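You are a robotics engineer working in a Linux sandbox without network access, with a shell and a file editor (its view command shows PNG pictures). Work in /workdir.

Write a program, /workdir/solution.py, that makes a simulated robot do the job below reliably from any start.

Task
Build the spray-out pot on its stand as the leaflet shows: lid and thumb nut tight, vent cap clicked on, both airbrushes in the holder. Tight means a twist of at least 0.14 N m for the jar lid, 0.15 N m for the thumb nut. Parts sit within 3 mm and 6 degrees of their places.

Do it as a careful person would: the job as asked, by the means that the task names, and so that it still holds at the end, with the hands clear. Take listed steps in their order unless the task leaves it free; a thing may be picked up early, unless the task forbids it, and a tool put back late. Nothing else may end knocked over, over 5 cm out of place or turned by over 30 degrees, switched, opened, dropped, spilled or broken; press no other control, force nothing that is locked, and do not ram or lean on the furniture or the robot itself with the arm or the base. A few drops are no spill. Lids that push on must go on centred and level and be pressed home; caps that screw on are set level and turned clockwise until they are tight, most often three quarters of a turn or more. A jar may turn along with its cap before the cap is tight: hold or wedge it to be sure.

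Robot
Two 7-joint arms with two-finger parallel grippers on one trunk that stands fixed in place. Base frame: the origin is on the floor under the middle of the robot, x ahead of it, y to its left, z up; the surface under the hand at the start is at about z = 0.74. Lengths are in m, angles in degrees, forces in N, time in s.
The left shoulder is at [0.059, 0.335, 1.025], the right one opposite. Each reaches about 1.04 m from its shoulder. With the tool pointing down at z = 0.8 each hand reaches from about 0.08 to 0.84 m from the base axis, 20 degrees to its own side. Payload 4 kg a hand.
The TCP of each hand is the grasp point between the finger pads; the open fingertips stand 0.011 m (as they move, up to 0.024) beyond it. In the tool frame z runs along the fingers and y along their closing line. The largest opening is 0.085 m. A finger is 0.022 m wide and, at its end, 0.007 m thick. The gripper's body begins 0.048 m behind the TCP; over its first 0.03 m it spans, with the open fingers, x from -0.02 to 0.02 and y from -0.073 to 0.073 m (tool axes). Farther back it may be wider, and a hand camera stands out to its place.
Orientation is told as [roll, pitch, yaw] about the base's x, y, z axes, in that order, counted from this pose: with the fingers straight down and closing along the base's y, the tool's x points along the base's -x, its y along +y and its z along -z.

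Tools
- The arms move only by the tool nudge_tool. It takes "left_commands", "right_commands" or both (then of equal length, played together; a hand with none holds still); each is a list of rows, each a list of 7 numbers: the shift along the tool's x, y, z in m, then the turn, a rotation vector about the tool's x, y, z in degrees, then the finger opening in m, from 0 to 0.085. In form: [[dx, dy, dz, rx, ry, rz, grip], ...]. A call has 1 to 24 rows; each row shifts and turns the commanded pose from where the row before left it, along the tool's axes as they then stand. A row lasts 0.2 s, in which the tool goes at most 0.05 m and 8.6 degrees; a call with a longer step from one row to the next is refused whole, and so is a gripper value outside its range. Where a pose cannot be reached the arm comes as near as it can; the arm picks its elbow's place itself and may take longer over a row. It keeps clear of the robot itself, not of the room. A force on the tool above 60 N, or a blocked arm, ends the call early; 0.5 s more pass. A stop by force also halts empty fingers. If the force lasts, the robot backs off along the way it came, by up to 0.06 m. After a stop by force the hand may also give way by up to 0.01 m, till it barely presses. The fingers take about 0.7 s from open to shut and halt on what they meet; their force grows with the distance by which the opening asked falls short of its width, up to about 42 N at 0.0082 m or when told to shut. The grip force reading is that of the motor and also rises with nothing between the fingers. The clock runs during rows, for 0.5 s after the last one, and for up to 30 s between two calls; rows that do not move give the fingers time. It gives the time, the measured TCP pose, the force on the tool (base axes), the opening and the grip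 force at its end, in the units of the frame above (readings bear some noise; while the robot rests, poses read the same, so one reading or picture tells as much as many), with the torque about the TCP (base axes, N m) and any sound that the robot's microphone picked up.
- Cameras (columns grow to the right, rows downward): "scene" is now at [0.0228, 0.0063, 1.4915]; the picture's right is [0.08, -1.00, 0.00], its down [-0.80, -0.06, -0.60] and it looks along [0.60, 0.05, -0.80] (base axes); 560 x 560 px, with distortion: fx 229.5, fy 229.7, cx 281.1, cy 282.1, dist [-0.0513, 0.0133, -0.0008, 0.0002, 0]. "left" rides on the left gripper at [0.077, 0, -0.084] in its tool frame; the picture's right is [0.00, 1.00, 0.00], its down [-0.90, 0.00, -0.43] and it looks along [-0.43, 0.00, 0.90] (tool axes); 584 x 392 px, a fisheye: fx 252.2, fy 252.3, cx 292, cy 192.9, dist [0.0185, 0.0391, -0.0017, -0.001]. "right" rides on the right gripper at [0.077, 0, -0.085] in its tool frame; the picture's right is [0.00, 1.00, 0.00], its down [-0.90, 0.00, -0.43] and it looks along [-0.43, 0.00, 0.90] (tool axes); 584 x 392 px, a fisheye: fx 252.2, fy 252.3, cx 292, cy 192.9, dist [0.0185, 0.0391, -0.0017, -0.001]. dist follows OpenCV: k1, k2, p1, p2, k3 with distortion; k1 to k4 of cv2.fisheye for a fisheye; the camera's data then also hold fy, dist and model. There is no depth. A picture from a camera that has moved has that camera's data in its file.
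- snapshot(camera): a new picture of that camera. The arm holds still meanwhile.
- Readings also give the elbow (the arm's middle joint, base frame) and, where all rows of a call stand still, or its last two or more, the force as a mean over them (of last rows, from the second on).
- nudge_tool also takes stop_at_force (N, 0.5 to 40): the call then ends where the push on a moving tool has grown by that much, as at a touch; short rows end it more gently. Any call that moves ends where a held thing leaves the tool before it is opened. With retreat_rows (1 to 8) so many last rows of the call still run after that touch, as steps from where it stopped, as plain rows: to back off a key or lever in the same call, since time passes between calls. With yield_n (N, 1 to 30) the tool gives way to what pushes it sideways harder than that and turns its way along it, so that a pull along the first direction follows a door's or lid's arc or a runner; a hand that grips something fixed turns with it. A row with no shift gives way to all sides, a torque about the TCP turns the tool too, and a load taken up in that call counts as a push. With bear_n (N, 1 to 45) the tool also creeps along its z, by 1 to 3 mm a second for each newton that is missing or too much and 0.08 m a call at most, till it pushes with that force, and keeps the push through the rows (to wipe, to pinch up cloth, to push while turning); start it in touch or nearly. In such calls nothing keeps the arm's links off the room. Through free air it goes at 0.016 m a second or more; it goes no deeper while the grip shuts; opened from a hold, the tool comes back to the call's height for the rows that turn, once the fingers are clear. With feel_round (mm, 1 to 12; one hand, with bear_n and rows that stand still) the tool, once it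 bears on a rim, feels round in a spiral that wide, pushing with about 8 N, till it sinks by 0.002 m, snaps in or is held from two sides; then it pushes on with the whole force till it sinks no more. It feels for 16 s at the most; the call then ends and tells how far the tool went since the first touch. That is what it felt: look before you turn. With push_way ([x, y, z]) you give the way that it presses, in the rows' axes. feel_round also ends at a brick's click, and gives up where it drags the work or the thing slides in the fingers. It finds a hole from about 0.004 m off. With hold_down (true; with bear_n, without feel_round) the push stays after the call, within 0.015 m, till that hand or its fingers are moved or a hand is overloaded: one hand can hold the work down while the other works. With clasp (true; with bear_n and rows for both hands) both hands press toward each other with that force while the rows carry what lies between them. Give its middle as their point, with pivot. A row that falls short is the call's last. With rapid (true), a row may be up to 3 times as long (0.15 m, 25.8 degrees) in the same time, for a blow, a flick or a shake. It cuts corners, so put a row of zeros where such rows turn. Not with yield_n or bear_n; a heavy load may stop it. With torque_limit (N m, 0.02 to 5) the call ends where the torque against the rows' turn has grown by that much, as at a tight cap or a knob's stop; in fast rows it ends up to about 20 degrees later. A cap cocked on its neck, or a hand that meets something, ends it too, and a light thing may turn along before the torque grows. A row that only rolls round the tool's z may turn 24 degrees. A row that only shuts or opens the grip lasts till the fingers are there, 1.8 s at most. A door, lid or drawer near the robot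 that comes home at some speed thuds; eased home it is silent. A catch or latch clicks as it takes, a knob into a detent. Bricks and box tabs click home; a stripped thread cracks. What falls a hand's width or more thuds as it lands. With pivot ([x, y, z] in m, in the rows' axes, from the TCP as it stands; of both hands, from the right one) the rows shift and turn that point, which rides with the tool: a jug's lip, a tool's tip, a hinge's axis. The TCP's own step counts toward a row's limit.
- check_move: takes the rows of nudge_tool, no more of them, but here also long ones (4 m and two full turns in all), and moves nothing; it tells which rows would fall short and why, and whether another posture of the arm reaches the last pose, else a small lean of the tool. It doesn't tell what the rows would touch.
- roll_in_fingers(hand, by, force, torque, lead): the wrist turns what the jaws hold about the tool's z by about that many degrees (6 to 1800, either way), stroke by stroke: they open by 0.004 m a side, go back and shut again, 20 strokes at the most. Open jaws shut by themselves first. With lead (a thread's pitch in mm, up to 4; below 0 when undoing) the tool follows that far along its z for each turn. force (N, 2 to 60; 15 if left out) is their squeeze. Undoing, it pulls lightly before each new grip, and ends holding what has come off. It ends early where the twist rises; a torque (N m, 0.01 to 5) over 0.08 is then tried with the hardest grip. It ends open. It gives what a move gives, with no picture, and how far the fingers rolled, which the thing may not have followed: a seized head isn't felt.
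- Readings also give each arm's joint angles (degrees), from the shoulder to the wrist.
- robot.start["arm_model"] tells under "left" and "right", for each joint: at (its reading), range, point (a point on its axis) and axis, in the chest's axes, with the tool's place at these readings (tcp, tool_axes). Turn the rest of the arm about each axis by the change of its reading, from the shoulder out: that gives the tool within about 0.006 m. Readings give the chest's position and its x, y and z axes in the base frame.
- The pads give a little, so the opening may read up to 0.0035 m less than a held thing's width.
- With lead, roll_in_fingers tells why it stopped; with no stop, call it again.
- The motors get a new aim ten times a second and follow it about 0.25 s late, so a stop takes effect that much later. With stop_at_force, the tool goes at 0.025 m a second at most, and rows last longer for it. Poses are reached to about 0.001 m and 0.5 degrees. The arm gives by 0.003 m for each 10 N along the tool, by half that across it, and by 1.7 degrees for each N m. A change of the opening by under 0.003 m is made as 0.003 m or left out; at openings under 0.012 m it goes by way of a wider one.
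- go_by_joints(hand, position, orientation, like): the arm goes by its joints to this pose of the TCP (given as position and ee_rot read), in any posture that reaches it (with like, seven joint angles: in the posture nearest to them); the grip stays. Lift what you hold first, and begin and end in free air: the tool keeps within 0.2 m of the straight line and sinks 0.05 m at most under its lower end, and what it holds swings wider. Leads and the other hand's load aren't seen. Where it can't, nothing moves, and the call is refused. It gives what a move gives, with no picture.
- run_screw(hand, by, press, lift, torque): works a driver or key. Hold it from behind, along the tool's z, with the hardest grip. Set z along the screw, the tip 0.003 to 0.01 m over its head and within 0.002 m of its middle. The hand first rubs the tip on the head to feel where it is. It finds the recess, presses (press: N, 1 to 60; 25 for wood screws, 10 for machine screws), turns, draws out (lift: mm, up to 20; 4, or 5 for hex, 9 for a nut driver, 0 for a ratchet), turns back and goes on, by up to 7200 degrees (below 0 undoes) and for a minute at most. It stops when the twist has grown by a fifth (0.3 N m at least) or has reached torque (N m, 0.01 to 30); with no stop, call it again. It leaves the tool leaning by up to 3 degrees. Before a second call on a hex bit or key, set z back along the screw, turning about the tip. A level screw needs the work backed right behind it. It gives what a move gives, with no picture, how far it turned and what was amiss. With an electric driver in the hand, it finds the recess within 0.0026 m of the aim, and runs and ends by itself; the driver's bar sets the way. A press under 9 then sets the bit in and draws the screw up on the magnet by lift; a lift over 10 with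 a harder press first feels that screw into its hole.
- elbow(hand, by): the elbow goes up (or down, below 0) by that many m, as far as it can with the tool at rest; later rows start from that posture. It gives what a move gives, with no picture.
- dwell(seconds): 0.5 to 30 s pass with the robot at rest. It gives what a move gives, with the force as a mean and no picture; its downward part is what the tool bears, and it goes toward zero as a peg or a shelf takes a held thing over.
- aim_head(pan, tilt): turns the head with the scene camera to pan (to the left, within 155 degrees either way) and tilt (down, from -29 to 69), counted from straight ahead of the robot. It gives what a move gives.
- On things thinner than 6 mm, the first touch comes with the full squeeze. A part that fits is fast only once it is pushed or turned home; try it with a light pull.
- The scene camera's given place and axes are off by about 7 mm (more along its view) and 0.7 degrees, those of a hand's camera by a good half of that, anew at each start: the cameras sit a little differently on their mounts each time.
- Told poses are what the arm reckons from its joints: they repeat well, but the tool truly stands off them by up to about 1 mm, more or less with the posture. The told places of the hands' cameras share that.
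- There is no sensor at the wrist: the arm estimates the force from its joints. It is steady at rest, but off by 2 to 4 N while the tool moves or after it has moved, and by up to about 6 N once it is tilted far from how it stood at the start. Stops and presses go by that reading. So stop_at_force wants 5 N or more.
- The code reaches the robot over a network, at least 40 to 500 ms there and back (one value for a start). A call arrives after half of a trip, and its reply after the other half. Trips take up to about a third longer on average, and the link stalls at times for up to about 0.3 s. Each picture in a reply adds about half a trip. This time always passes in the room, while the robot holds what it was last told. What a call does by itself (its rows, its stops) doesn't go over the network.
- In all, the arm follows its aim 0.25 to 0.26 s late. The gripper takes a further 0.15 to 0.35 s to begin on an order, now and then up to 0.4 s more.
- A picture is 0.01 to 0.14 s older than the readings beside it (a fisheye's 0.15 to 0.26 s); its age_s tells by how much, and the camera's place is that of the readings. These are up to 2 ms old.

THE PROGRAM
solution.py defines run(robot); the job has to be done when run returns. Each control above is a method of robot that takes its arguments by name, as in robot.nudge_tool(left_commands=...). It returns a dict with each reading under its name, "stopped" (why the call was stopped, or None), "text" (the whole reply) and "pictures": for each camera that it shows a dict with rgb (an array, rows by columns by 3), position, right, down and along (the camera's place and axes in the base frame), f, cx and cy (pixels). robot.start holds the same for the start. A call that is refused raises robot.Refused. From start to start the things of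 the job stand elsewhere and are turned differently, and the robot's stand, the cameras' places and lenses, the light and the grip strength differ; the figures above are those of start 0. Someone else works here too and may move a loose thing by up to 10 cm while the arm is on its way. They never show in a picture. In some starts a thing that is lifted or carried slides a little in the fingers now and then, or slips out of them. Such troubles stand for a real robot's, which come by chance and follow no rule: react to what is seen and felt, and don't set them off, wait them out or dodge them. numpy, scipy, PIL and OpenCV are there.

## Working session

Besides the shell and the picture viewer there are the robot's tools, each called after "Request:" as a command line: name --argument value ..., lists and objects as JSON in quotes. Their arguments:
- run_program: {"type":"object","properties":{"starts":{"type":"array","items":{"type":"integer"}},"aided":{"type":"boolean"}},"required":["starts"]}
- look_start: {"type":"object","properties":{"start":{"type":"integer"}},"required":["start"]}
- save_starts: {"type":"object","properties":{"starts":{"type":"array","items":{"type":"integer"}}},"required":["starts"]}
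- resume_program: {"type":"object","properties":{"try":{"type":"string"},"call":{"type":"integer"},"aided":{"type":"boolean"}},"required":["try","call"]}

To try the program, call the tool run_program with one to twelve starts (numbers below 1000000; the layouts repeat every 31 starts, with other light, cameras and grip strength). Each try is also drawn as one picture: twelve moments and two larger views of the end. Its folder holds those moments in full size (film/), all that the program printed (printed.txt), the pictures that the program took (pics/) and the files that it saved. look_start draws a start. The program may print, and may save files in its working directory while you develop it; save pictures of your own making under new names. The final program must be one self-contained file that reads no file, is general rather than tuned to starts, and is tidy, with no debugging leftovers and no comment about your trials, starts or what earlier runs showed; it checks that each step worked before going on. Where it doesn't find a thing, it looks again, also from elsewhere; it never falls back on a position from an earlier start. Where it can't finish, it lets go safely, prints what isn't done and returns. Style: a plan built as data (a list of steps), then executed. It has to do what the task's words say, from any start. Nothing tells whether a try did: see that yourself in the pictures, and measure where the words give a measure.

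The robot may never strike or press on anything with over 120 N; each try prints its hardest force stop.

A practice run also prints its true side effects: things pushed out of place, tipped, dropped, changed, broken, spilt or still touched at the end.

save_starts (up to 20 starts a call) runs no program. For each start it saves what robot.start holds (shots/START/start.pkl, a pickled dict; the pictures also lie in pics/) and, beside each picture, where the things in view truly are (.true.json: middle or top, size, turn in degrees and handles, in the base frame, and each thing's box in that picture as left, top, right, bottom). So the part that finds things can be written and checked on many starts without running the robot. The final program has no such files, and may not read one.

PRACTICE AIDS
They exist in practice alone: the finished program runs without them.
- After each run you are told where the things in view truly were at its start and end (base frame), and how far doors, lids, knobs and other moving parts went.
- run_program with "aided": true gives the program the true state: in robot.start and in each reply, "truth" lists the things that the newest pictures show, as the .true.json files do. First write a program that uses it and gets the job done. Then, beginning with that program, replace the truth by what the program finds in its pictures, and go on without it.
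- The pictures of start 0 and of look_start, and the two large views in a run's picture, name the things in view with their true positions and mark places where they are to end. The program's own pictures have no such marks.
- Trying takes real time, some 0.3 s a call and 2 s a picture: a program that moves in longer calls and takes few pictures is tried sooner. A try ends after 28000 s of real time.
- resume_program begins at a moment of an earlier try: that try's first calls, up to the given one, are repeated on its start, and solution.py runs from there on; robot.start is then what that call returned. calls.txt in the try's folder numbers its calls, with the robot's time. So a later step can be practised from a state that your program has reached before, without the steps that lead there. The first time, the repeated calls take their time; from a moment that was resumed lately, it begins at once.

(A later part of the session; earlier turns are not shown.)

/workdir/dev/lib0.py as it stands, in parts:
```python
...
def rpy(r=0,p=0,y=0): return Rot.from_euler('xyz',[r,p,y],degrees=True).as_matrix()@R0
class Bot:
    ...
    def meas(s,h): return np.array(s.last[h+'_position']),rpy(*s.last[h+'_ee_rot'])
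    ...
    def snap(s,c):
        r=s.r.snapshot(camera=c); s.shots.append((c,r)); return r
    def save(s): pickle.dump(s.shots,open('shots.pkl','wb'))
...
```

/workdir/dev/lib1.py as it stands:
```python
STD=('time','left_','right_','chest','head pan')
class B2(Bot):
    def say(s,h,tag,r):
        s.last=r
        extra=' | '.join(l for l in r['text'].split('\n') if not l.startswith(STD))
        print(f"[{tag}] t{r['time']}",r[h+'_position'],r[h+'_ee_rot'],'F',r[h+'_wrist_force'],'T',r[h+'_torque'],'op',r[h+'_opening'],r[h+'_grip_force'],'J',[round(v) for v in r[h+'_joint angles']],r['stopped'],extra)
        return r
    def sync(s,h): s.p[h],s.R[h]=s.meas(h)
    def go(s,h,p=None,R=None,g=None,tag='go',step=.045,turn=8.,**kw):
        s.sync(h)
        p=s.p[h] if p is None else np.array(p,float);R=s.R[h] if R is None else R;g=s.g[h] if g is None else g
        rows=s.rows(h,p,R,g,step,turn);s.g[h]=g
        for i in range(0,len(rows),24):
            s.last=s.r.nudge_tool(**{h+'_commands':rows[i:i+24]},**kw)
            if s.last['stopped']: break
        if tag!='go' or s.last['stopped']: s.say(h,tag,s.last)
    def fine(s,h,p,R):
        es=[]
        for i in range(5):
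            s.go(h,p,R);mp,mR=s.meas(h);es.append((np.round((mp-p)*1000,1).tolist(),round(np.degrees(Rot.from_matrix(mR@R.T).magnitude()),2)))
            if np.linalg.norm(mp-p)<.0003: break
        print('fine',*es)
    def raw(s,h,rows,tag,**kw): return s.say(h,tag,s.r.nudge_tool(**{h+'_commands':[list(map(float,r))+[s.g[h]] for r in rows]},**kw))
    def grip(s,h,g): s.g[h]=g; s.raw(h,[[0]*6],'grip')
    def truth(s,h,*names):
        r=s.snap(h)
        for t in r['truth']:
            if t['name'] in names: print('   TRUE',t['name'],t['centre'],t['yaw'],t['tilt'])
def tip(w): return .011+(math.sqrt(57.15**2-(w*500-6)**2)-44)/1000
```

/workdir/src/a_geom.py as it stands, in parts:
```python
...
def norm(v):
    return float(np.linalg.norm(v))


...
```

```bash
cd /workdir && cat $(ls -d runs/* | tail -1)/printed.txt | sed 's/np.float64//g; s/joints allow a turn about the tool.s z of//' | cut -c1-420
```

```text
fine ([-0.8, -0.4, 0.4], (0.14)) ([-0.4, 0.1, -0.5], (0.41)) ([0.2, -0.2, -0.3], (0.1)) ([0.9, 0.0, 0.5], (0.1)) ([-0.4, 0.6, 0.5], (0.1))
[grip] t12.5 [0.7016, 0.1626, 0.8015] [0.0, -0.1, 0.0] F [-0.2, 0.5, 0.4] T [-0.13, 0.05, 0.03] op 0.0549 23.1 J [5, 64, -27, 49, 25, 71, 154] None left : [30.0, -360.0]
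[lift] t14.2 [0.7019, 0.1612, 0.9202] [0.0, 0.0, 0.0] F [0.8, -0.1, -0.7] T [0.01, 0.19, 0.11] op 0.0549 22.8 J [7, 59, -28, 38, 24, 87, 156] None left : [20.0, -350.0]
fine ([1.1, 0.7, 1.0], (0.22)) ([-0.1, -0.5, -0.6], (0.42)) ([-0.2, 1.1, -0.4], (0.25)) ([-0.1, -0.5, -0.5], (0.25)) ([-0.1, -0.3, 0.0], (0.71))
   TRUE jar [0.563, -0.039, 0.81] 24.0 1
[feel] t40.2 [0.5626, -0.0374, 0.8127] [-0.4, -0.6, 3.9] F [2.8, 0.9, 7.4] T [-0.11, 0.01, 0.23] op 0.0543 22.1 J [25, 57, -26, 63, 25, 64, 126] None left : [60.0, -340.0] | the left tool went since the first touch: [-0.0004, 0.0005, -0.0007]
   TRUE jar [0.563, -0.038, 0.792] 26.0 0
   TRUE pot stand [0.563, -0.1, 0.765] -90.0 0
[grip] t42.4 [0.5626, -0.0375, 0.8127] [-0.4, -0.6, 3.8] F [-0.5, 0.2, 0.8] T [-0.14, 0.03, 0.04] op 0.07 0.0 J [25, 57, -26, 63, 25, 64, 126] None left : [60.0, -340.0]
fine ([-0.1, -0.6, 0.8], (0.32)) ([0.2, 0.4, -0.3], (0.32)) ([0.1, -0.5, -0.3], (0.54)) ([0.1, 0.4, 0.8], (0.33)) ([0.1, -0.5, -0.1], (0.22))
[grip] t55.2 [0.534, 0.1705, 0.7997] [-0.2, 0.0, 0.1] F [-0.2, -0.1, 2.1] T [0.1, 0.08, 0.23] op 0.016 23.1 J [2, 46, -28, 93, 27, 47, 139] None left : [60.0, -360.0]
[lift] t57.1 [0.534, 0.1706, 0.9201] [0.3, 0.0, 0.1] F [0.7, 0.0, 1.6] T [-0.04, 0.14, 0.09] op 0.016 23.3 J [-1, 37, -33, 86, 22, 64, 144] None left : [60.0, -360.0]
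fine ([-0.2, -0.7, -0.3], (0.14)) ([-0.2, 0.2, -0.0], (0.14))
   TRUE splash guard [0.562, -0.039, 0.827] 89.0 0
[feel] t80.8 [0.5648, -0.038, 0.8523] [0.0, -0.3, -0.1] F [-0.1, 2.7, 9.2] T [0.15, 0.22, 0.09] op 0.016 23.6 J [24, 56, -28, 59, 25, 70, 130] None left : [60.0, -340.0] | the left tool went since the first touch: [0.0017, 0.0, -0.0012]
   TRUE splash guard [0.565, -0.039, 0.819] 86.0 0
   TRUE pot stand [0.563, -0.1, 0.765] -90.0 0
[grip] t83.0 [0.5647, -0.038, 0.8522] [0.0, -0.2, -0.1] F [0.2, -0.3, 1.2] T [-0.02, 0.16, 0.0] op 0.0311 0.1 J [24, 56, -28, 59, 25, 70, 130] None left : [50.0, -340.0]
   TRUE jar [0.563, -0.039, 0.792] 26.0 0
   TRUE splash guard [0.565, -0.039, 0.819] 86.0 0
fine ([-0.7, 0.2, 0.1], (0.5)) ([0.5, 0.0, 0.4], (0.42)) ([0.3, -0.2, 0.2], (0.37)) ([-1.0, 0.0, -0.1], (0.32)) ([0.8, -0.4, -0.0], (0.49))
[grip] t95.9 [0.4706, 0.0518, 0.7698] [-0.1, 0.0, -0.2] F [-0.3, -1.1, 1.2] T [0.06, -0.03, 0.1] op 0.0577 20.9 J [17, 49, -27, 95, 30, 43, 122] None left : [80.0, -360.0]
[lift] t98.0 [0.4693, 0.0519, 0.9209] [-0.1, 0.0, -0.2] F [-0.1, 1.5, 1.2] T [-0.23, 0.13, 0.07] op 0.0577 20.9 J [14, 36, -33, 87, 21, 64, 129] None left : [80.0, -360.0]
fine ([-0.2, -0.2, 1.3], (0.37)) ([-0.3, 0.0, -0.4], (0.51)) ([0.7, -0.4, -0.5], (0.3)) ([-0.1, 0.4, 0.8], (0.37)) ([-0.2, 0.0, -0.8], (0.37))
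   TRUE jar lid [0.562, -0.038, 0.847] -98.0 0
[down] t108.5 [0.5627, -0.0382, 0.8447] [-0.1, 0.1, -0.1] F [0.9, -0.6, 1.4] T [-0.05, 0.1, 0.26] op 0.0571 25.4 J [24, 56, -29, 60, 25, 70, 130] stopped in row 11 (left hand): the force on the tool changed by as much as was asked; the commanded pose now lies on the row's line, as far along as the tool got left : [50.0, -350.0] | stopped in row 11 (left hand): the force on the tool changed by as much as was asked; th
   TRUE jar [0.563, -0.039, 0.792] 25.0 1
   TRUE jar lid [0.562, -0.039, 0.838] -98.0 1
[grip] t110.5 [0.5626, -0.0382, 0.8447] [0.0, 0.1, -0.1] F [0.8, -0.7, 1.2] T [-0.07, 0.16, 0.26] op 0.0851 0.1 J [24, 56, -29, 60, 26, 70, 130] None left : [50.0, -350.0]
[back] t119.3 [0.5623, -0.0385, 0.8443] [0.4, 0.0, -79.8] F [0.1, -0.7, 1.7] T [0.02, -0.03, 0.17] op 0.0851 0.2 J [51, 55, 34, 62, -29, 70, -120] None left : [340.0, -60.0]
[grip] t121.1 [0.5623, -0.0379, 0.8454] [0.4, 0.0, -79.7] F [-0.8, -0.2, 2.9] T [-0.15, -0.08, 0.15] op 0.0596 26.0 J [51, 55, 34, 62, -29, 70, -120] None left : [340.0, -60.0]
[turn] t123.5 [0.5628, -0.0374, 0.8451] [0.4, 0.2, -109.9] F [-1.8, 1.5, 7.3] T [-0.08, 0.09, 0.08] op 0.0596 25.7 J [48, 54, 27, 62, -23, 68, -93] None left : [310.0, -90.0]
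   TRUE jar [0.564, -0.038, 0.792] 23.0 1
   TRUE jar lid [0.563, -0.037, 0.838] -129.0 1
[turn] t126.3 [0.5635, -0.038, 0.8445] [0.2, 0.2, -139.7] F [-0.6, 1.0, 6.6] T [-0.1, 0.06, 0.15] op 0.0596 25.7 J [45, 53, 20, 62, -17, 68, -66] None left : [280.0, -120.0]
[turn] t128.7 [0.5636, -0.0382, 0.8442] [0.2, 0.6, -169.9] F [-0.9, 1.3, 7.1] T [-0.25, 0.11, 0.08] op 0.0596 25.8 J [42, 53, 13, 62, -11, 66, -40] None left : [250.0, -150.0]
   TRUE jar [0.564, -0.039, 0.793] 23.0 1
   TRUE jar lid [0.565, -0.038, 0.838] 171.0 1
[turn] t131.5 [0.5638, -0.0384, 0.844] [0.1, 0.5, 160.1] F [-1.0, 1.4, 8.3] T [-0.21, 0.13, 0.11] op 0.0596 25.7 J [38, 52, 6, 62, -5, 66, -13] None left : [220.0, -180.0]
[turn] t133.8 [0.5633, -0.0387, 0.8438] [0.0, 0.3, 130.2] F [-1.0, 0.5, 8.1] T [-0.31, 0.06, 0.16] op 0.0596 25.4 J [35, 53, -2, 61, 1, 66, 13] None left : [190.0, -210.0]
   TRUE jar [0.564, -0.039, 0.793] 22.0 2
   TRUE jar lid [0.565, -0.04, 0.837] 111.0 2
[turn] t136.6 [0.5631, -0.0386, 0.8434] [0.3, 0.2, 100.3] F [-1.0, 0.0, 7.1] T [-0.05, 0.46, 0.12] op 0.0596 26.0 J [32, 54, -9, 60, 7, 67, 39] None left : [160.0, -240.0]
[turn] t139.1 [0.5626, -0.0386, 0.8432] [0.3, -0.1, 70.2] F [-0.5, -0.1, 8.2] T [-0.05, 0.52, 0.07] op 0.0596 25.7 J [29, 54, -16, 60, 14, 68, 66] None left : [130.0, -270.0]
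   TRUE jar [0.563, -0.039, 0.793] 21.0 2
   TRUE jar lid [0.564, -0.04, 0.837] 51.0 2
[turn] t141.9 [0.5627, -0.0378, 0.843] [0.4, -0.1, 40.4] F [-1.4, 2.3, 8.9] T [0.05, 0.46, 0.17] op 0.0596 26.2 J [27, 55, -22, 60, 20, 69, 92] None left : [100.0, -300.0]
[turn] t144.3 [0.5632, -0.0376, 0.8427] [0.5, -0.4, 10.3] F [-1.6, 0.8, 8.7] T [0.14, 0.17, 0.14] op 0.0596 25.1 J [24, 56, -29, 60, 26, 70, 119] None left : [70.0, -330.0]
   TRUE jar [0.564, -0.038, 0.792] 19.0 1
   TRUE jar lid [0.563, -0.039, 0.836] -9.0 1
[grip] t146.9 [0.5633, -0.0375, 0.8429] [0.5, -0.3, 10.3] F [-0.4, 0.4, 1.1] T [-0.13, -0.01, 0.12] op 0.0851 0.1 J [24, 56, -29, 60, 26, 70, 119] None left : [70.0, -330.0]
[back] t155.4 [0.5621, -0.0385, 0.8382] [-0.1, 0.1, -80.2] F [0.2, -0.2, 1.9] T [-0.01, 0.09, -0.03] op 0.0851 0.0 J [49, 55, 31, 62, -26, 69, -120] None left : [340.0, -60.0]
[grip] t157.0 [0.5629, -0.038, 0.8387] [0.0, 0.1, -80.2] F [0.7, 0.2, 2.5] T [0.01, 0.03, -0.01] op 0.0568 26.1 J [49, 55, 31, 62, -26, 69, -120] None left : [340.0, -60.0]
[turn] t160.2 [0.5632, -0.0381, 0.8382] [-0.4, -0.1, -110.1] F [1.2, 0.9, 7.6] T [-0.09, 0.34, 0.06] op 0.0568 26.3 J [46, 54, 24, 61, -21, 68, -94] None left : [310.0, -90.0]
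   TRUE jar [0.564, -0.039, 0.792] 19.0 0
   TRUE jar lid [0.562, -0.041, 0.835] -39.0 0
   TRUE pot stand [0.563, -0.1, 0.765] -90.0 0
[turn] t163.3 [0.5633, -0.0383, 0.8379] [-0.4, -0.1, -140.2] F [-0.5, 2.0, 7.7] T [-0.2, 0.12, 0.21] op 0.0568 25.9 J [43, 54, 17, 61, -15, 68, -67] None left : [280.0, -120.0]
[turn] t165.7 [0.5632, -0.0383, 0.8376] [-0.3, -0.1, -170.0] F [-0.4, 1.4, 7.2] T [-0.07, 0.23, 0.08] op 0.0568 25.8 J [40, 54, 10, 61, -8, 67, -41] None left : [250.0, -150.0]
   TRUE jar [0.564, -0.039, 0.792] 18.0 0
   TRUE jar lid [0.561, -0.039, 0.835] -98.0 0
   TRUE pot stand [0.563, -0.1, 0.765] -90.0 0
[turn] t168.5 [0.5631, -0.0383, 0.8373] [-0.3, 0.0, 160.0] F [0.0, 0.6, 8.0] T [0.02, 0.13, 0.07] op 0.0568 25.5 J [37, 53, 3, 61, -2, 66, -15] None left : [220.0, -180.0]
[turn] t170.9 [0.5632, -0.0384, 0.837] [-0.2, -0.1, 129.8] F [-0.5, 1.4, 8.9] T [-0.04, 0.02, 0.13] op 0.0568 25.8 J [34, 54, -4, 61, 4, 66, 12] None left : [190.0, -210.0]
   TRUE jar [0.564, -0.039, 0.792] 18.0 0
   TRUE jar lid [0.563, -0.037, 0.834] -158.0 0
   TRUE pot stand [0.563, -0.1, 0.765] -90.0 0
[turn] t173.7 [0.5638, -0.0403, 0.8291] [-0.2, 0.4, 99.7] F [-3.4, 2.6, 23.0] T [0.02, 0.25, 0.15] op 0.056 24.8 J [31, 55, -12, 61, 10, 65, 38] None left : [160.0, -250.0]
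[turn] t176.4 [0.5628, -0.0404, 0.8258] [0.0, 0.2, 70.1] F [-4.8, 1.8, 23.9] T [0.18, 0.07, 0.25] op 0.0557 24.9 J [28, 56, -18, 61, 17, 66, 64] None left : [130.0, -280.0]
   TRUE jar [0.564, -0.039, 0.792] 18.0 0
   TRUE jar lid [0.566, -0.037, 0.834] 145.0 0
   TRUE pot stand [0.564, -0.101, 0.765] -90.0 0
[turn] t179.2 [0.5624, -0.0397, 0.8198] [-0.2, -0.1, 39.8] F [-5.1, 3.5, 23.1] T [0.12, 0.33, 0.18] op 0.0557 24.9 J [26, 57, -25, 62, 23, 66, 90] None left : [100.0, -310.0]
[turn] t182.3 [0.5631, -0.0387, 0.8142] [-0.2, -0.1, 10.1] F [-7.0, 4.8, 24.1] T [0.06, -0.04, 0.31] op 0.0557 24.9 J [23, 59, -32, 62, 29, 66, 117] None left : [70.0, -340.0]
   TRUE jar [0.565, -0.039, 0.792] 17.0 0
   TRUE jar lid [0.567, -0.039, 0.833] 85.0 0
   TRUE pot stand [0.564, -0.101, 0.765] -90.0 0
[grip] t184.7 [0.5638, -0.0389, 0.814] [-0.1, -0.1, 10.0] F [-0.3, 0.3, 0.9] T [-0.09, -0.02, 0.14] op 0.0848 0.0 J [23, 59, -32, 62, 29, 66, 117] None left : [70.0, -330.0]
fine ([-0.4, -0.5, -0.1], (0.22)) ([-0.5, 0.7, -0.3], (0.51)) ([0.9, 0.8, -0.1], (0.1)) ([-0.5, -0.6, -0.4], (0.22)) ([0.7, -0.2, 1.4], (0.33))
[grip] t197.7 [0.5886, 0.0818, 0.7786] [0.3, -0.1, 0.0] F [0.2, 0.1, 1.4] T [-0.15, 0.09, 0.09] op 0.0221 17.5 J [9, 58, -33, 74, 33, 58, 133] None left : [50.0, -360.0]
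[lift] t199.6 [0.588, 0.0822, 0.9199] [-0.2, 0.2, -0.1] F [0.3, 0.1, -0.8] T [-0.02, 0.08, 0.0] op 0.0221 17.1 J [8, 48, -37, 65, 28, 75, 138] None left : [50.0, -360.0]
fine ([0.1, -0.5, 3.4], (0.22)) ([0.7, -0.4, 2.9], (0.49)) ([0.8, -0.3, 2.9], (0.32)) ([1.3, -0.2, 1.5], (0.22)) ([0.3, -0.1, -0.6], (0.3))
   TRUE vent filter [0.562, -0.039, 0.853] -106.0 41
[feel] t223.2 [0.565, -0.0383, 0.8728] [0.4, 0.6, -0.8] F [-2.9, 0.9, 7.8] T [-0.27, 0.01, 0.05] op 0.0216 17.4 J [23, 56, -34, 56, 29, 76, 129] None left : [50.0, -340.0] | the left tool went since the first touch: [0.0014, -0.0003, -0.001]
   TRUE vent filter [0.565, -0.039, 0.855] -102.0 42
   TRUE pot stand [0.564, -0.101, 0.765] -90.0 0
[grip] t225.8 [0.5643, -0.0383, 0.8728] [0.6, 0.6, -0.8] F [0.0, 0.1, 1.0] T [-0.12, 0.05, 0.02] op 0.0367 0.0 J [23, 56, -34, 56, 29, 76, 129] None left : [50.0, -340.0]
fine ([-70.7, 11.5, 119.4], (0.74)) ([-66.3, 11.7, 110.3], (0.94)) ([-62.3, 11.0, 100.6], (1.25)) ([-59.2, 10.8, 91.6], (1.43)) ([-54.0, 11.4, 81.4], (1.8))
[grip] t239.0 [0.6848, -0.0488, 0.8562] [-1.0, -1.5, 0.0] F [-0.4, 0.5, 0.9] T [-0.15, -0.04, 0.09] op 0.0255 0.1 J [31, 78, -30, 3, 30, 98, 148] None left : [20.0, -320.0]
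[lift] t240.5 [0.6855, -0.0489, 0.8572] [-1.0, -1.5, 0.0] F [0.1, 0.2, 0.9] T [-0.15, 0.07, 0.11] op 0.0255 0.1 J [31, 79, -30, 1, 30, 98, 148] None left hand out of reach, approached as far as the arm can: row 1 (row 1: joint 4 at its end (1 is at the shoulder); short by 0.04 m and 1.0 degrees) | left : [20.0, -320.0]
fine ([-0.5, -0.4, -0.4], (0.41)) ([0.5, -0.3, -0.2], (0.1)) ([-0.4, -0.4, 0.0], (0.1)) ([-0.3, 0.7, 0.1], (0.1)) ([0.5, -0.9, 0.1], (0.41))
   TRUE vent cap [0.739, -0.06, 0.756] -160.0 0
[feel] t265.5 [0.5633, -0.0372, 0.8722] [0.1, 0.0, 1.3] F [0.7, -0.7, 9.7] T [-0.2, -0.04, 0.01] op 0.026 0.9 J [24, 54, -29, 58, 24, 73, 129] None left : [50.0, -340.0] | the left tool went since the first touch: [-0.0006, 0.0014, 0.0001]
   TRUE vent cap [0.739, -0.06, 0.756] -160.0 0
   TRUE pot stand [0.564, -0.101, 0.765] -90.0 0
[grip] t267.9 [0.5632, -0.0371, 0.8722] [0.2, 0.0, 1.4] F [-0.5, 0.1, 2.5] T [-0.09, 0.0, 0.1] op 0.0507 0.0 J [24, 54, -29, 58, 24, 73, 129] None left : [50.0, -340.0]
   TRUE jar [0.564, -0.039, 0.792] 19.0 0
   TRUE splash guard [0.565, -0.038, 0.819] 81.0 0
   TRUE vent filter [0.565, -0.039, 0.852] -105.0 34
   TRUE jar lid [0.567, -0.039, 0.834] 87.0 0
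   TRUE vent cap [0.739, -0.06, 0.756] -160.0 0
```

```bash
cd /workdir/dev && python3 - <<'E'
s=open('lib1.py').read()
s=s.replace("""extra=' | '.join(l for l in r['text'].split('\\n') if not l.startswith(STD))""","""extra=' | '.join(l for l in r['text'].split('\\n') if not l.startswith(STD) and 'joints allow' not in l).replace('; the commanded pose now lies on the row\\'s line, as far along as the tool got','')""")
s=s.replace(""",'J',[round(v) for v in r[h+'_joint angles']],r['stopped'],extra)""",",extra)")
s=s.replace("""        s.sync(h)
        p=s.p[h]""","""        p=s.p[h]""")
s=s.replace("""        if tag!='go' or""","""        mp,mR=s.meas(h)
        if s.last['stopped'] or np.linalg.norm(mp-p)>.004: s.sync(h)
        else: s.p[h]=p+.3*(mp-p); s.R[h]=Rot.from_rotvec(.3*Rot.from_matrix(mR@R.T).as_rotvec()).as_matrix()@R
        if tag!='go' or""")
s=s.replace("for i in range(5):","for i in range(1):").replace("round(np.degrees(Rot.from_matrix(mR@R.T).magnitude()),2)","round(float(np.degrees(Rot.from_matrix(mR@R.T).magnitude())),2)")
s=s.replace("""    def raw(s,h,rows,tag,**kw): return s.say(h,tag,s.r.nudge_tool(**{h+'_commands':[list(map(float,r))+[s.g[h]] for r in rows]},**kw))""","""    def raw(s,h,rows,tag,**kw):
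        r=s.say(h,tag,s.r.nudge_tool(**{h+'_commands':[list(map(float,r))+[s.g[h]] for r in rows]},**kw))
        if tag!='grip': s.sync(h)
        return r""")
open('lib1.py','w').write(s)
E
cat > e5.py <<'E'
def run(robot):
    b=B2(robot);T=robot.start['truth']
    def get(n): return [np.array(t['centre']) for t in T if t['name']==n][0]
    st=get('pot stand');so=st[:2]+[0,-.058];h='right';R=rpy()
    b.go('left',[.42,.35,1.05])
    def pick(n,w,tz,yaw=None,c=None,R=R):
        fixed=c is not None
        c=get(n) if c is None else c; b.go(h,[*c[:2],.95],R,min(.085,w+.02)); b.go(h,[*c[:2],.89],R)
        t=[t for t in b.snap(h)['truth'] if t['name']==n][0]
        if not fixed: c=t['centre']
        if yaw: R=rpy(0,0,(t['yaw']+180)%180-90+yaw)
        b.go(h,[*c[:2],.89],R)
        b.fine(h,np.array([*c[:2],.746+tz+tip(w)]),R); b.grip(h,0); b.snap(h); b.go(h,[*c[:2],.95],R,tag='lift')
    def put(n,w,tz,xy,z,deep,R=R,bear=10):
        b.go(h,[*xy,.95],R); b.fine(h,np.array([*xy,z+.004+tz+tip(w)]),R); b.truth(h,n)
        for k in range(3):
            b.raw(h,[[0,0,.002,0,0,0]]*20,'down',stop_at_force=6)
            if b.meas(h)[0][2]<deep+.002+tz+tip(w): break
            b.truth(h,n)
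            b.raw(h,[[0]*6]*3,'feel',bear_n=bear,feel_round=3)
        b.truth(h,n,'pot stand')
    def leave(w): b.grip(h,min(.085,w+.015)); b.go(h,[*b.p[h][:2],.95])
    pick('square post',.014,.058); put('square post',.014,.058,so+[.001,.001],.784,.758); leave(.014); b.truth(h,'square post')
    Rb=rpy(0,0,-90)
    pick('holder bar',.022,.0015,-90); put('holder bar',.022,.0015,so+[.001,.001],.866,.843,Rb); leave(.022); b.truth(h,'square post','holder bar')
    pick('thumb nut',.026,.003); 
    b.go(h,[*so,.95],R); b.fine(h,np.array([*so,.87+.003+tip(.026)]),R); b.truth(h,'thumb nut')
    b.raw(h,[[0,0,.002,0,0,0]]*20,'down',stop_at_force=6); b.truth(h,'thumb nut','square post')
    for k in range(4):
        for i in range(3):
            r=b.raw(h,[[0,0,0,0,0,8]]*11+[[0]*6]*3,'turn',bear_n=5,torque_limit=.3)
            if r['stopped']: break
        b.truth(h,'thumb nut','holder bar','square post','pot stand')
        b.grip(h,.04)
        if r['stopped']: break
        z=b.meas(h)[0][2];b.go(h,[*so,z+.01]);b.go(h,None,rpy(0,0,-130));b.go(h,None,R);b.go(h,[*so,z],R); b.grip(h,0)
    b.go(h,[*so,.95]);b.go(h,None,rpy(0,0,-130));b.go(h,None,R);b.truth(h,'thumb nut','holder bar','square post','pot stand')
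    for y,hy in((-.175,.04),(-.245,-.04)):
        pick('red-handled airbrush',.012,.024,c=st[:2]+[-.0025,y],R=rpy(0,-6.5,0))
        put('red-handled airbrush',.012,.024,so+[.001,hy],.859,.843); leave(.012); b.truth(h,'red-handled airbrush','holder bar','square post')
    b.save()
E
cat lib0.py lib1.py e5.py > ../solution.py
cat > /workdir/dev/last.sh <<'E'
cat $(ls -d /workdir/runs/* | tail -1)/printed.txt | cut -c1-${1:-330}
E
chmod +x last.sh
```

```text
(no output)
```

Request:
run_program --starts '[14]' --aided true

```text
start 14: the program ran to its end; ended at 296 s after 133 calls; force stops 0; side effects: none; picture: runs/007_start14/film.png
truly, at the start (base frame, m): jar middle [0.706, 0.242, 0.78], turned 112.0 degrees; splash guard middle [0.429, 0.155, 0.759], turned -95.0 degrees; vent filter middle [0.681, 0.181, 0.754], turned 16.0 degrees; square post middle [0.708, -0.3, 0.8], turned -90.0 degrees; holder bar middle [0.665, -0.007, 0.754], turned -67.0 degrees; red-handled airbrush middle [0.566, -0.225, 0.78], turned -90.0 degrees; red-handled airbrush middle [0.566, -0.295, 0.78], turned -90.0 degrees; jar lid middle [0.569, 0.122, 0.763], turned -101.0 degrees; vent cap middle [0.692, 0.124, 0.756], turned 170.0 degrees; thumb nut middle [0.726, -0.262, 0.753], turned 171.0 degrees; pad box middle [0.523, 0.455, 0.754], turned -2.0 degrees; pot stand middle [0.563, -0.05, 0.765], turned -90.0 degrees; polish tin middle [0.513, 0.535, 0.753], turned -90.0 degrees; pot board middle [0.608, -0.05, 0.751], turned -90.0 degrees; lacquer bottle middle [0.548, 0.615, 0.777], turned -90.0 degrees
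truly, at the end (base frame, m): jar middle [0.706, 0.242, 0.78], turned 112.0 degrees; splash guard middle [0.429, 0.155, 0.759], turned -95.0 degrees; vent filter middle [0.681, 0.181, 0.754], turned 16.0 degrees; square post middle [0.563, -0.108, 0.812], turned -90.0 degrees; holder bar middle [0.687, -0.069, 0.754], turned -71.0 degrees; red-handled airbrush middle [0.528, -0.033, 0.765], turned 136.0 degrees; red-handled airbrush middle [0.543, -0.131, 0.764], turned 88.0 degrees; jar lid middle [0.569, 0.123, 0.763], turned -101.0 degrees; vent cap middle [0.692, 0.124, 0.756], turned 170.0 degrees; thumb nut middle [0.726, -0.261, 0.753], turned 171.0 degrees; pot stand middle [0.563, -0.05, 0.765], turned -90.0 degrees; pot board middle [0.608, -0.05, 0.751], turned -90.0 degrees; pot leaflet middle [0.873, -0.112, 0.873], turned -89.0 degrees; pad box middle [0.523, 0.455, 0.754], turned -2.0 degrees; polish tin middle [0.513, 0.535, 0.753], turned -90.0 degrees; lacquer bottle middle [0.548, 0.615, 0.777], turned -90.0 degrees
truly, parts that move: brown carton right top flap turns from 90 (shut) to 0 (open) degrees: -0 at the start, -0 to -0 on the way, -0 at the end
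0.2, 0.14, 0.01] op 0.0 20.8 
[go] t240.3 [0.5624, -0.1078, 0.9483] [-0.1, 0.0, 0.2] F [-0.7, -0.5, -0.6] T [0.09, -0.1, -0.02] op 0.0 25.0 stopped in row 2 (right hand): the held thing left the tool; the commanded pose is now the measured one
   TRUE square post [0.563, -0.108, 0.812] -90.0 0
   TRUE holder bar [0.687, -0.069, 0.754] -71.0 0
   TRUE thumb nut [0.726, -0.261, 0.753] 171.0 0
   TRUE pot stand [0.563, -0.05, 0.765] -90.0 0
fine ([-0.2, -0.0, -0.2], 0.22)
[grip] t256.7 [0.5611, -0.2251, 0.7941] [0.0, -6.7, 0.0] F [0.3, -1.0, -2.7] T [0.17, 0.06, 0.0] op 0.0121 31.0 
[lift] t258.9 [0.5601, -0.2255, 0.95] [0.0, -6.6, -0.1] F [0.1, -2.6, -2.7] T [0.39, 0.08, 0.13] op 0.0121 30.6 
fine ([0.3, 0.1, -0.0], 0.17)
   TRUE red-handled airbrush [0.568, -0.068, 0.896] -90.0 0
   TRUE red-handled airbrush [0.566, -0.294, 0.78] -91.0 7
[down] t267.1 [0.564, -0.0679, 0.8705] [-0.1, -0.1, -0.1] F [-0.6, -1.4, -0.5] T [0.18, 0.01, 0.13] op 0.0121 30.3 
   TRUE red-handled airbrush [0.568, -0.068, 0.856] -90.0 0
   TRUE red-handled airbrush [0.566, -0.294, 0.78] -91.0 7
   TRUE pot stand [0.563, -0.05, 0.765] -90.0 0
[grip] t269.1 [0.564, -0.0678, 0.8713] [-0.1, -0.2, -0.1] F [-0.6, -1.7, 0.3] T [0.22, 0.01, 0.13] op 0.0272 0.1 
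   TRUE square post [0.563, -0.108, 0.812] -90.0 0
   TRUE holder bar [0.687, -0.069, 0.754] -71.0 0
   TRUE red-handled airbrush [0.528, -0.033, 0.765] 136.0 98
   TRUE red-handled airbrush [0.566, -0.294, 0.78] -91.0 7
fine ([0.1, 0.6, -0.4], 0.1)
[grip] t280.2 [0.5605, -0.2947, 0.7943] [0.0, -6.6, 0.1] F [0.4, -0.6, 1.0] T [-0.01, 0.11, 0.13] op 0.0124 30.7 
[lift] t282.6 [0.5605, -0.295, 0.9504] [0.0, -6.5, 0.1] F [-0.7, -2.5, -2.3] T [0.4, -0.18, -0.01] op 0.0124 30.9 
fine ([-0.6, 0.7, 0.5], 0.33)
   TRUE red-handled airbrush [0.528, -0.033, 0.765] 136.0 98
   TRUE red-handled airbrush [0.568, -0.148, 0.896] -90.0 0
[down] t290.8 [0.5639, -0.1472, 0.8712] [-0.1, -0.2, -0.1] F [-0.1, -0.9, -1.8] T [0.1, -0.03, 0.04] op 0.0121 31.0 
   TRUE red-handled airbrush [0.528, -0.033, 0.765] 136.0 98
   TRUE red-handled airbrush [0.568, -0.147, 0.856] -90.0 0
   TRUE pot stand [0.563, -0.05, 0.765] -90.0 0
[grip] t292.7 [0.5639, -0.1471, 0.8711] [-0.1, -0.2, -0.1] F [-0.2, -0.9, -1.1] T [0.1, -0.02, 0.04] op 0.0272 0.1 
   TRUE square post [0.563, -0.108, 0.812] -90.0 0
   TRUE holder bar [0.687, -0.069, 0.754] -71.0 0
   TRUE red-handled airbrush [0.528, -0.033, 0.765] 136.0 98
   TRUE red-handled airbrush [0.543, -0.131, 0.764] 88.0 96
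```

```bash
/workdir/dev/last.sh | head -n -22
```

```text
fine ([0.6, 0.0, -0.1], 0.1)
[grip] t9.8 [0.7085, -0.2997, 0.8278] [0.0, 0.0, 0.0] F [0.3, -1.3, -1.5] T [0.05, 0.0, 0.06] op 0.0139 30.4 
[lift] t11.8 [0.7076, -0.3001, 0.9499] [0.0, 0.1, 0.0] F [-1.3, -0.1, -2.7] T [-0.04, -0.06, 0.13] op 0.0139 31.0 
fine ([0.3, 0.2, 0.5], 0.1)
   TRUE square post [0.563, -0.107, 0.842] -90.0 0
[down] t17.6 [0.5636, -0.1075, 0.8633] [-0.1, 0.1, 0.0] F [-1.1, -1.0, -0.6] T [-0.17, 0.01, -0.03] op 0.0139 31.3 stopped in row 6 (right hand): the force on the tool changed by as much as was asked
   TRUE square post [0.563, -0.107, 0.836] -90.0 0
[feel] t21.8 [0.5637, -0.1073, 0.8397] [-0.5, 0.1, 0.0] F [-1.3, -2.0, -1.4] T [0.15, -0.11, 0.11] op 0.0139 30.6 the right tool went since the first touch: [-0.0002, -0.0003, -0.0244] | stopped in row 3 (right hand): it sank and bears again, or is held from two sides; the commanded pose is now the measured one
[down] t23.4 [0.5635, -0.1073, 0.8397] [-0.5, 0.1, -0.1] F [-1.4, -1.8, -1.4] T [0.13, -0.13, 0.1] op 0.0139 30.6 stopped in row 4 (right hand): the force on the tool changed by as much as was asked
   TRUE square post [0.563, -0.107, 0.812] -90.0 1
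   TRUE pot stand [0.563, -0.05, 0.765] -90.0 0
[grip] t25.3 [0.5636, -0.1073, 0.8397] [-0.5, 0.2, -0.1] F [-0.9, -1.8, -1.6] T [0.18, -0.12, 0.1] op 0.0287 0.0 
   TRUE square post [0.563, -0.108, 0.812] -90.0 0
fine ([0.1, 0.3, 0.1], 0.14)
[grip] t39.1 [0.6647, -0.007, 0.7717] [-0.1, 0.1, -66.9] F [0.1, 1.1, -1.9] T [-0.29, 0.07, 0.01] op 0.0 23.0 
[lift] t41.3 [0.6643, -0.0067, 0.95] [0.0, 0.2, -66.8] F [1.6, -2.0, 1.8] T [0.21, 0.25, 0.0] op 0.0 23.1 
fine ([0.7, 0.6, -0.5], 0.1)
   TRUE holder bar [0.687, -0.069, 0.754] -71.0 0
[down] t47.3 [0.5649, -0.106, 0.8893] [0.0, 0.0, -90.1] F [-1.3, 0.1, 0.2] T [-0.1, -0.24, -0.02] op 0.0 23.3 stopped in row 7 (right hand): the force on the tool changed by as much as was asked
   TRUE holder bar [0.687, -0.069, 0.754] -71.0 0
[feel] t65.3 [0.5672, -0.1061, 0.8894] [0.2, 0.2, -90.8] F [-1.5, -1.9, 5.0] T [0.29, 0.06, 0.0] op 0.0 23.1 the right tool went since the first touch: [0.0026, 0.0004, 0.0002]
[down] t66.7 [0.5679, -0.1068, 0.8892] [0.0, 0.0, -90.0] F [-0.8, -2.8, -1.6] T [0.28, 0.06, -0.02] op 0.0 23.5 stopped in row 3 (right hand): the force on the tool changed by as much as was asked
   TRUE holder bar [0.687, -0.069, 0.754] -71.0 0
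[feel] t84.7 [0.5702, -0.1053, 0.8893] [0.1, 0.1, -90.4] F [-3.0, 1.2, 7.2] T [-0.28, -0.16, 0.03] op 0.0 22.8 the right tool went since the first touch: [0.0019, 0.0009, 0.0]
[down] t86.2 [0.5708, -0.1063, 0.889] [0.1, 0.1, -90.0] F [-1.5, -0.5, -1.0] T [-0.03, -0.23, -0.08] op 0.0 23.0 stopped in row 3 (right hand): the force on the tool changed by as much as was asked
   TRUE holder bar [0.687, -0.069, 0.754] -71.0 0
[feel] t104.6 [0.5745, -0.1076, 0.8832] [0.2, -0.1, -90.9] F [-2.1, -1.9, 7.4] T [0.0, -0.03, 0.01] op 0.0 23.2 the right tool went since the first touch: [0.0023, -0.0008, -0.0002]
   TRUE holder bar [0.687, -0.069, 0.754] -71.0 0
   TRUE pot stand [0.563, -0.05, 0.765] -90.0 0
[grip] t107.3 [0.575, -0.1073, 0.8848] [0.2, -0.3, -91.1] F [-0.3, -2.6, -0.1] T [0.28, -0.22, -0.01] op 0.0384 0.1 
   TRUE square post [0.563, -0.108, 0.812] -90.0 0
   TRUE holder bar [0.687, -0.069, 0.754] -71.0 0
fine ([0.6, -2.6, 9.4], 0.51)
[grip] t119.2 [0.7291, -0.2618, 0.7845] [-0.2, -0.6, 0.1] F [-3.9, -2.8, 15.5] T [0.26, -0.25, 0.11] op 0.0 20.9 
[lift] t121.3 [0.726, -0.26, 0.8681] [0.3, -0.1, 0.2] F [-0.6, -1.5, -1.4] T [0.18, -0.15, 0.11] op 0.0 23.5 stopped in row 3 (right hand): the held thing left the tool; the commanded pose is now the measured one
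fine ([-0.4, 0.0, 1.1], 0.33)
   TRUE thumb nut [0.726, -0.261, 0.753] 171.0 0
[down] t128.5 [0.5634, -0.1074, 0.8894] [0.2, 0.1, 0.1] F [0.4, -1.3, -0.2] T [-0.01, 0.09, 0.18] op 0.0 21.5 stopped in row 8 (right hand): the force on the tool changed by as much as was asked
   TRUE square post [0.563, -0.108, 0.812] -90.0 0
   TRUE thumb nut [0.726, -0.261, 0.753] 171.0 0
[turn] t132.8 [0.5639, -0.1075, 0.8892] [0.0, 0.2, -87.9] F [0.5, 0.4, 5.7] T [-0.13, 0.01, -0.15] op 0.0 21.4 
[turn] t139.4 [0.5647, -0.1076, 0.8889] [-0.2, 0.4, -176.0] F [0.7, -0.6, 6.0] T [-0.04, -0.03, 0.02] op 0.0 20.9 
[turn] t143.2 [0.564, -0.1084, 0.8891] [-0.2, -0.1, 96.2] F [-1.7, -1.4, 5.0] T [0.02, -0.23, 0.05] op 0.0 20.7 
   TRUE square post [0.563, -0.108, 0.812] -92.0 0
   TRUE holder bar [0.687, -0.069, 0.754] -71.0 0
   TRUE thumb nut [0.726, -0.261, 0.753] 171.0 0
   TRUE pot stand [0.563, -0.05, 0.765] -90.0 0
[grip] t145.8 [0.5642, -0.1087, 0.8892] [-0.2, -0.1, 96.1] F [-2.0, -1.3, 0.4] T [0.09, -0.32, -0.03] op 0.0399 0.0 
[grip] t158.2 [0.5623, -0.1081, 0.8893] [-0.1, 0.0, 0.0] F [-0.5, -0.6, 1.3] T [0.08, 0.0, 0.06] op 0.0 20.8 
[turn] t161.9 [0.5636, -0.1072, 0.889] [0.2, 0.0, -88.1] F [0.5, -1.1, 5.3] T [0.1, 0.05, 0.07] op 0.0 21.0 
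[turn] t165.7 [0.5644, -0.1077, 0.8891] [-0.2, 0.0, -176.2] F [-1.0, -3.0, 5.2] T [0.27, -0.08, 0.07] op 0.0 21.2 
[turn] t169.5 [0.5638, -0.1082, 0.889] [-0.3, -0.1, 95.8] F [1.0, -2.7, 4.7] T [0.3, 0.03, 0.08] op 0.0 21.2 
   TRUE square post [0.563, -0.108, 0.812] -92.0 0
   TRUE holder bar [0.687, -0.069, 0.754] -71.0 0
   TRUE thumb nut [0.726, -0.261, 0.753] 171.0 0
   TRUE pot stand [0.563, -0.05, 0.765] -90.0 0
[grip] t172.0 [0.5638, -0.1084, 0.889] [-0.3, -0.1, 95.8] F [0.5, -2.1, -0.9] T [0.19, 0.15, 0.03] op 0.0399 0.1 
[grip] t184.4 [0.5625, -0.1079, 0.8892] [-0.1, 0.1, 0.2] F [0.1, 0.6, 1.0] T [-0.18, 0.04, 0.05] op 0.0 20.2 
[turn] t188.3 [0.5632, -0.1074, 0.889] [0.2, -0.2, -88.1] F [0.4, -2.1, 4.5] T [0.21, 0.07, 0.0] op 0.0 21.3 
[turn] t192.0 [0.5634, -0.1077, 0.8889] [-0.2, 0.3, -175.8] F [-0.4, -2.2, 4.9] T [0.25, -0.2, -0.07] op 0.0 20.8 
[turn] t197.4 [0.5635, -0.1078, 0.8889] [-0.2, -0.3, 96.2] F [-0.7, -1.3, 4.9] T [0.12, -0.05, 0.05] op 0.0 21.2 
   TRUE square post [0.563, -0.108, 0.812] -92.0 0
   TRUE holder bar [0.687, -0.069, 0.754] -71.0 0
   TRUE thumb nut [0.726, -0.261, 0.753] 171.0 0
   TRUE pot stand [0.563, -0.05, 0.765] -90.0 0
[grip] t200.0 [0.5634, -0.1078, 0.8891] [-0.1, -0.3, 96.3] F [-0.3, -1.3, -3.0] T [0.0, -0.1, 0.01] op 0.0399 0.0 
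[grip] t212.3 [0.563, -0.1077, 0.8895] [-0.2, -0.2, 0.0] F [-0.6, -1.5, -0.9] T [0.1, -0.09, 0.07] op 0.0 20.7 
[turn] t216.1 [0.564, -0.1073, 0.8892] [0.5, 0.2, -87.7] F [0.2, -1.7, 3.8] T [0.18, 0.1, -0.06] op 0.0 20.9 
[turn] t220.2 [0.5649, -0.1072, 0.8889] [0.1, 0.2, -176.0] F [-0.8, -1.6, 5.7] T [0.06, -0.15, 0.13] op 0.0 20.4 
[turn] t224.0 [0.564, -0.1074, 0.8892] [-0.5, -0.2, 96.0] F [-0.4, -1.8, 5.3] T [0.17, -0.12, -0.01] op 0.0 20.8 
   TRUE square post [0.563, -0.107, 0.812] -91.0 1
   TRUE holder bar [0.687, -0.069, 0.754] -71.0 0
   TRUE thumb nut [0.726, -0.261, 0.753] 171.0 0
   TRUE pot stand [0.563, -0.05, 0.765] -90.0 0
[grip] t226.6 [0.5639, -0.1072, 0.8893] [-0.5, -0.2, 96.0] F [-0.9, -1.4, -0.3] T [0.17, -0.06, 0.02] op 0.0399 0.0 
[grip] t238.9 [0.5624, -0.1078, 0.8891] [-0.3, 0.2, -0.2] F [0.9, -1.8, 2.1] T [0.2, 0.14, 0.01] op 0.0 20.8 
[go] t240.3 [0.5624, -0.1078, 0.9483] [-0.1, 0.0, 0.2] F [-0.7, -0.5, -0.6] T [0.09, -0.1, -0.02] op 0.0 25.0 stopped in row 2 (right hand): the held thing left the tool; the commanded pose is now the measured one
   TRUE square post [0.563, -0.108, 0.812] -90.0 0
   TRUE holder bar [0.687, -0.069, 0.754] -71.0 0
   TRUE thumb nut [0.726, -0.261, 0.753] 171.0 0
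   TRUE pot stand [0.563, -0.05, 0.765] -90.0 0
fine ([-0.2, -0.0, -0.2], 0.22)
[grip] t256.7 [0.5611, -0.2251, 0.7941] [0.0, -6.7, 0.0] F [0.3, -1.0, -2.7] T [0.17, 0.06, 0.0] op 0.0121 31.0 
[lift] t258.9 [0.5601, -0.2255, 0.95] [0.0, -6.6, -0.1] F [0.1, -2.6, -2.7] T [0.39, 0.08, 0.13] op 0.0121 30.6 
fine ([0.3, 0.1, -0.0], 0.17)
   TRUE red-handled airbrush [0.568, -0.068, 0.896] -90.0 0
   TRUE red-handled airbrush [0.566, -0.294, 0.78] -91.0 7
[down] t267.1 [0.564, -0.0679, 0.8705] [-0.1, -0.1, -0.1] F [-0.6, -1.4, -0.5] T [0.18, 0.01, 0.13] op 0.0121 30.3 
   TRUE red-handled airbrush [0.568, -0.068, 0.856] -90.0 0
```

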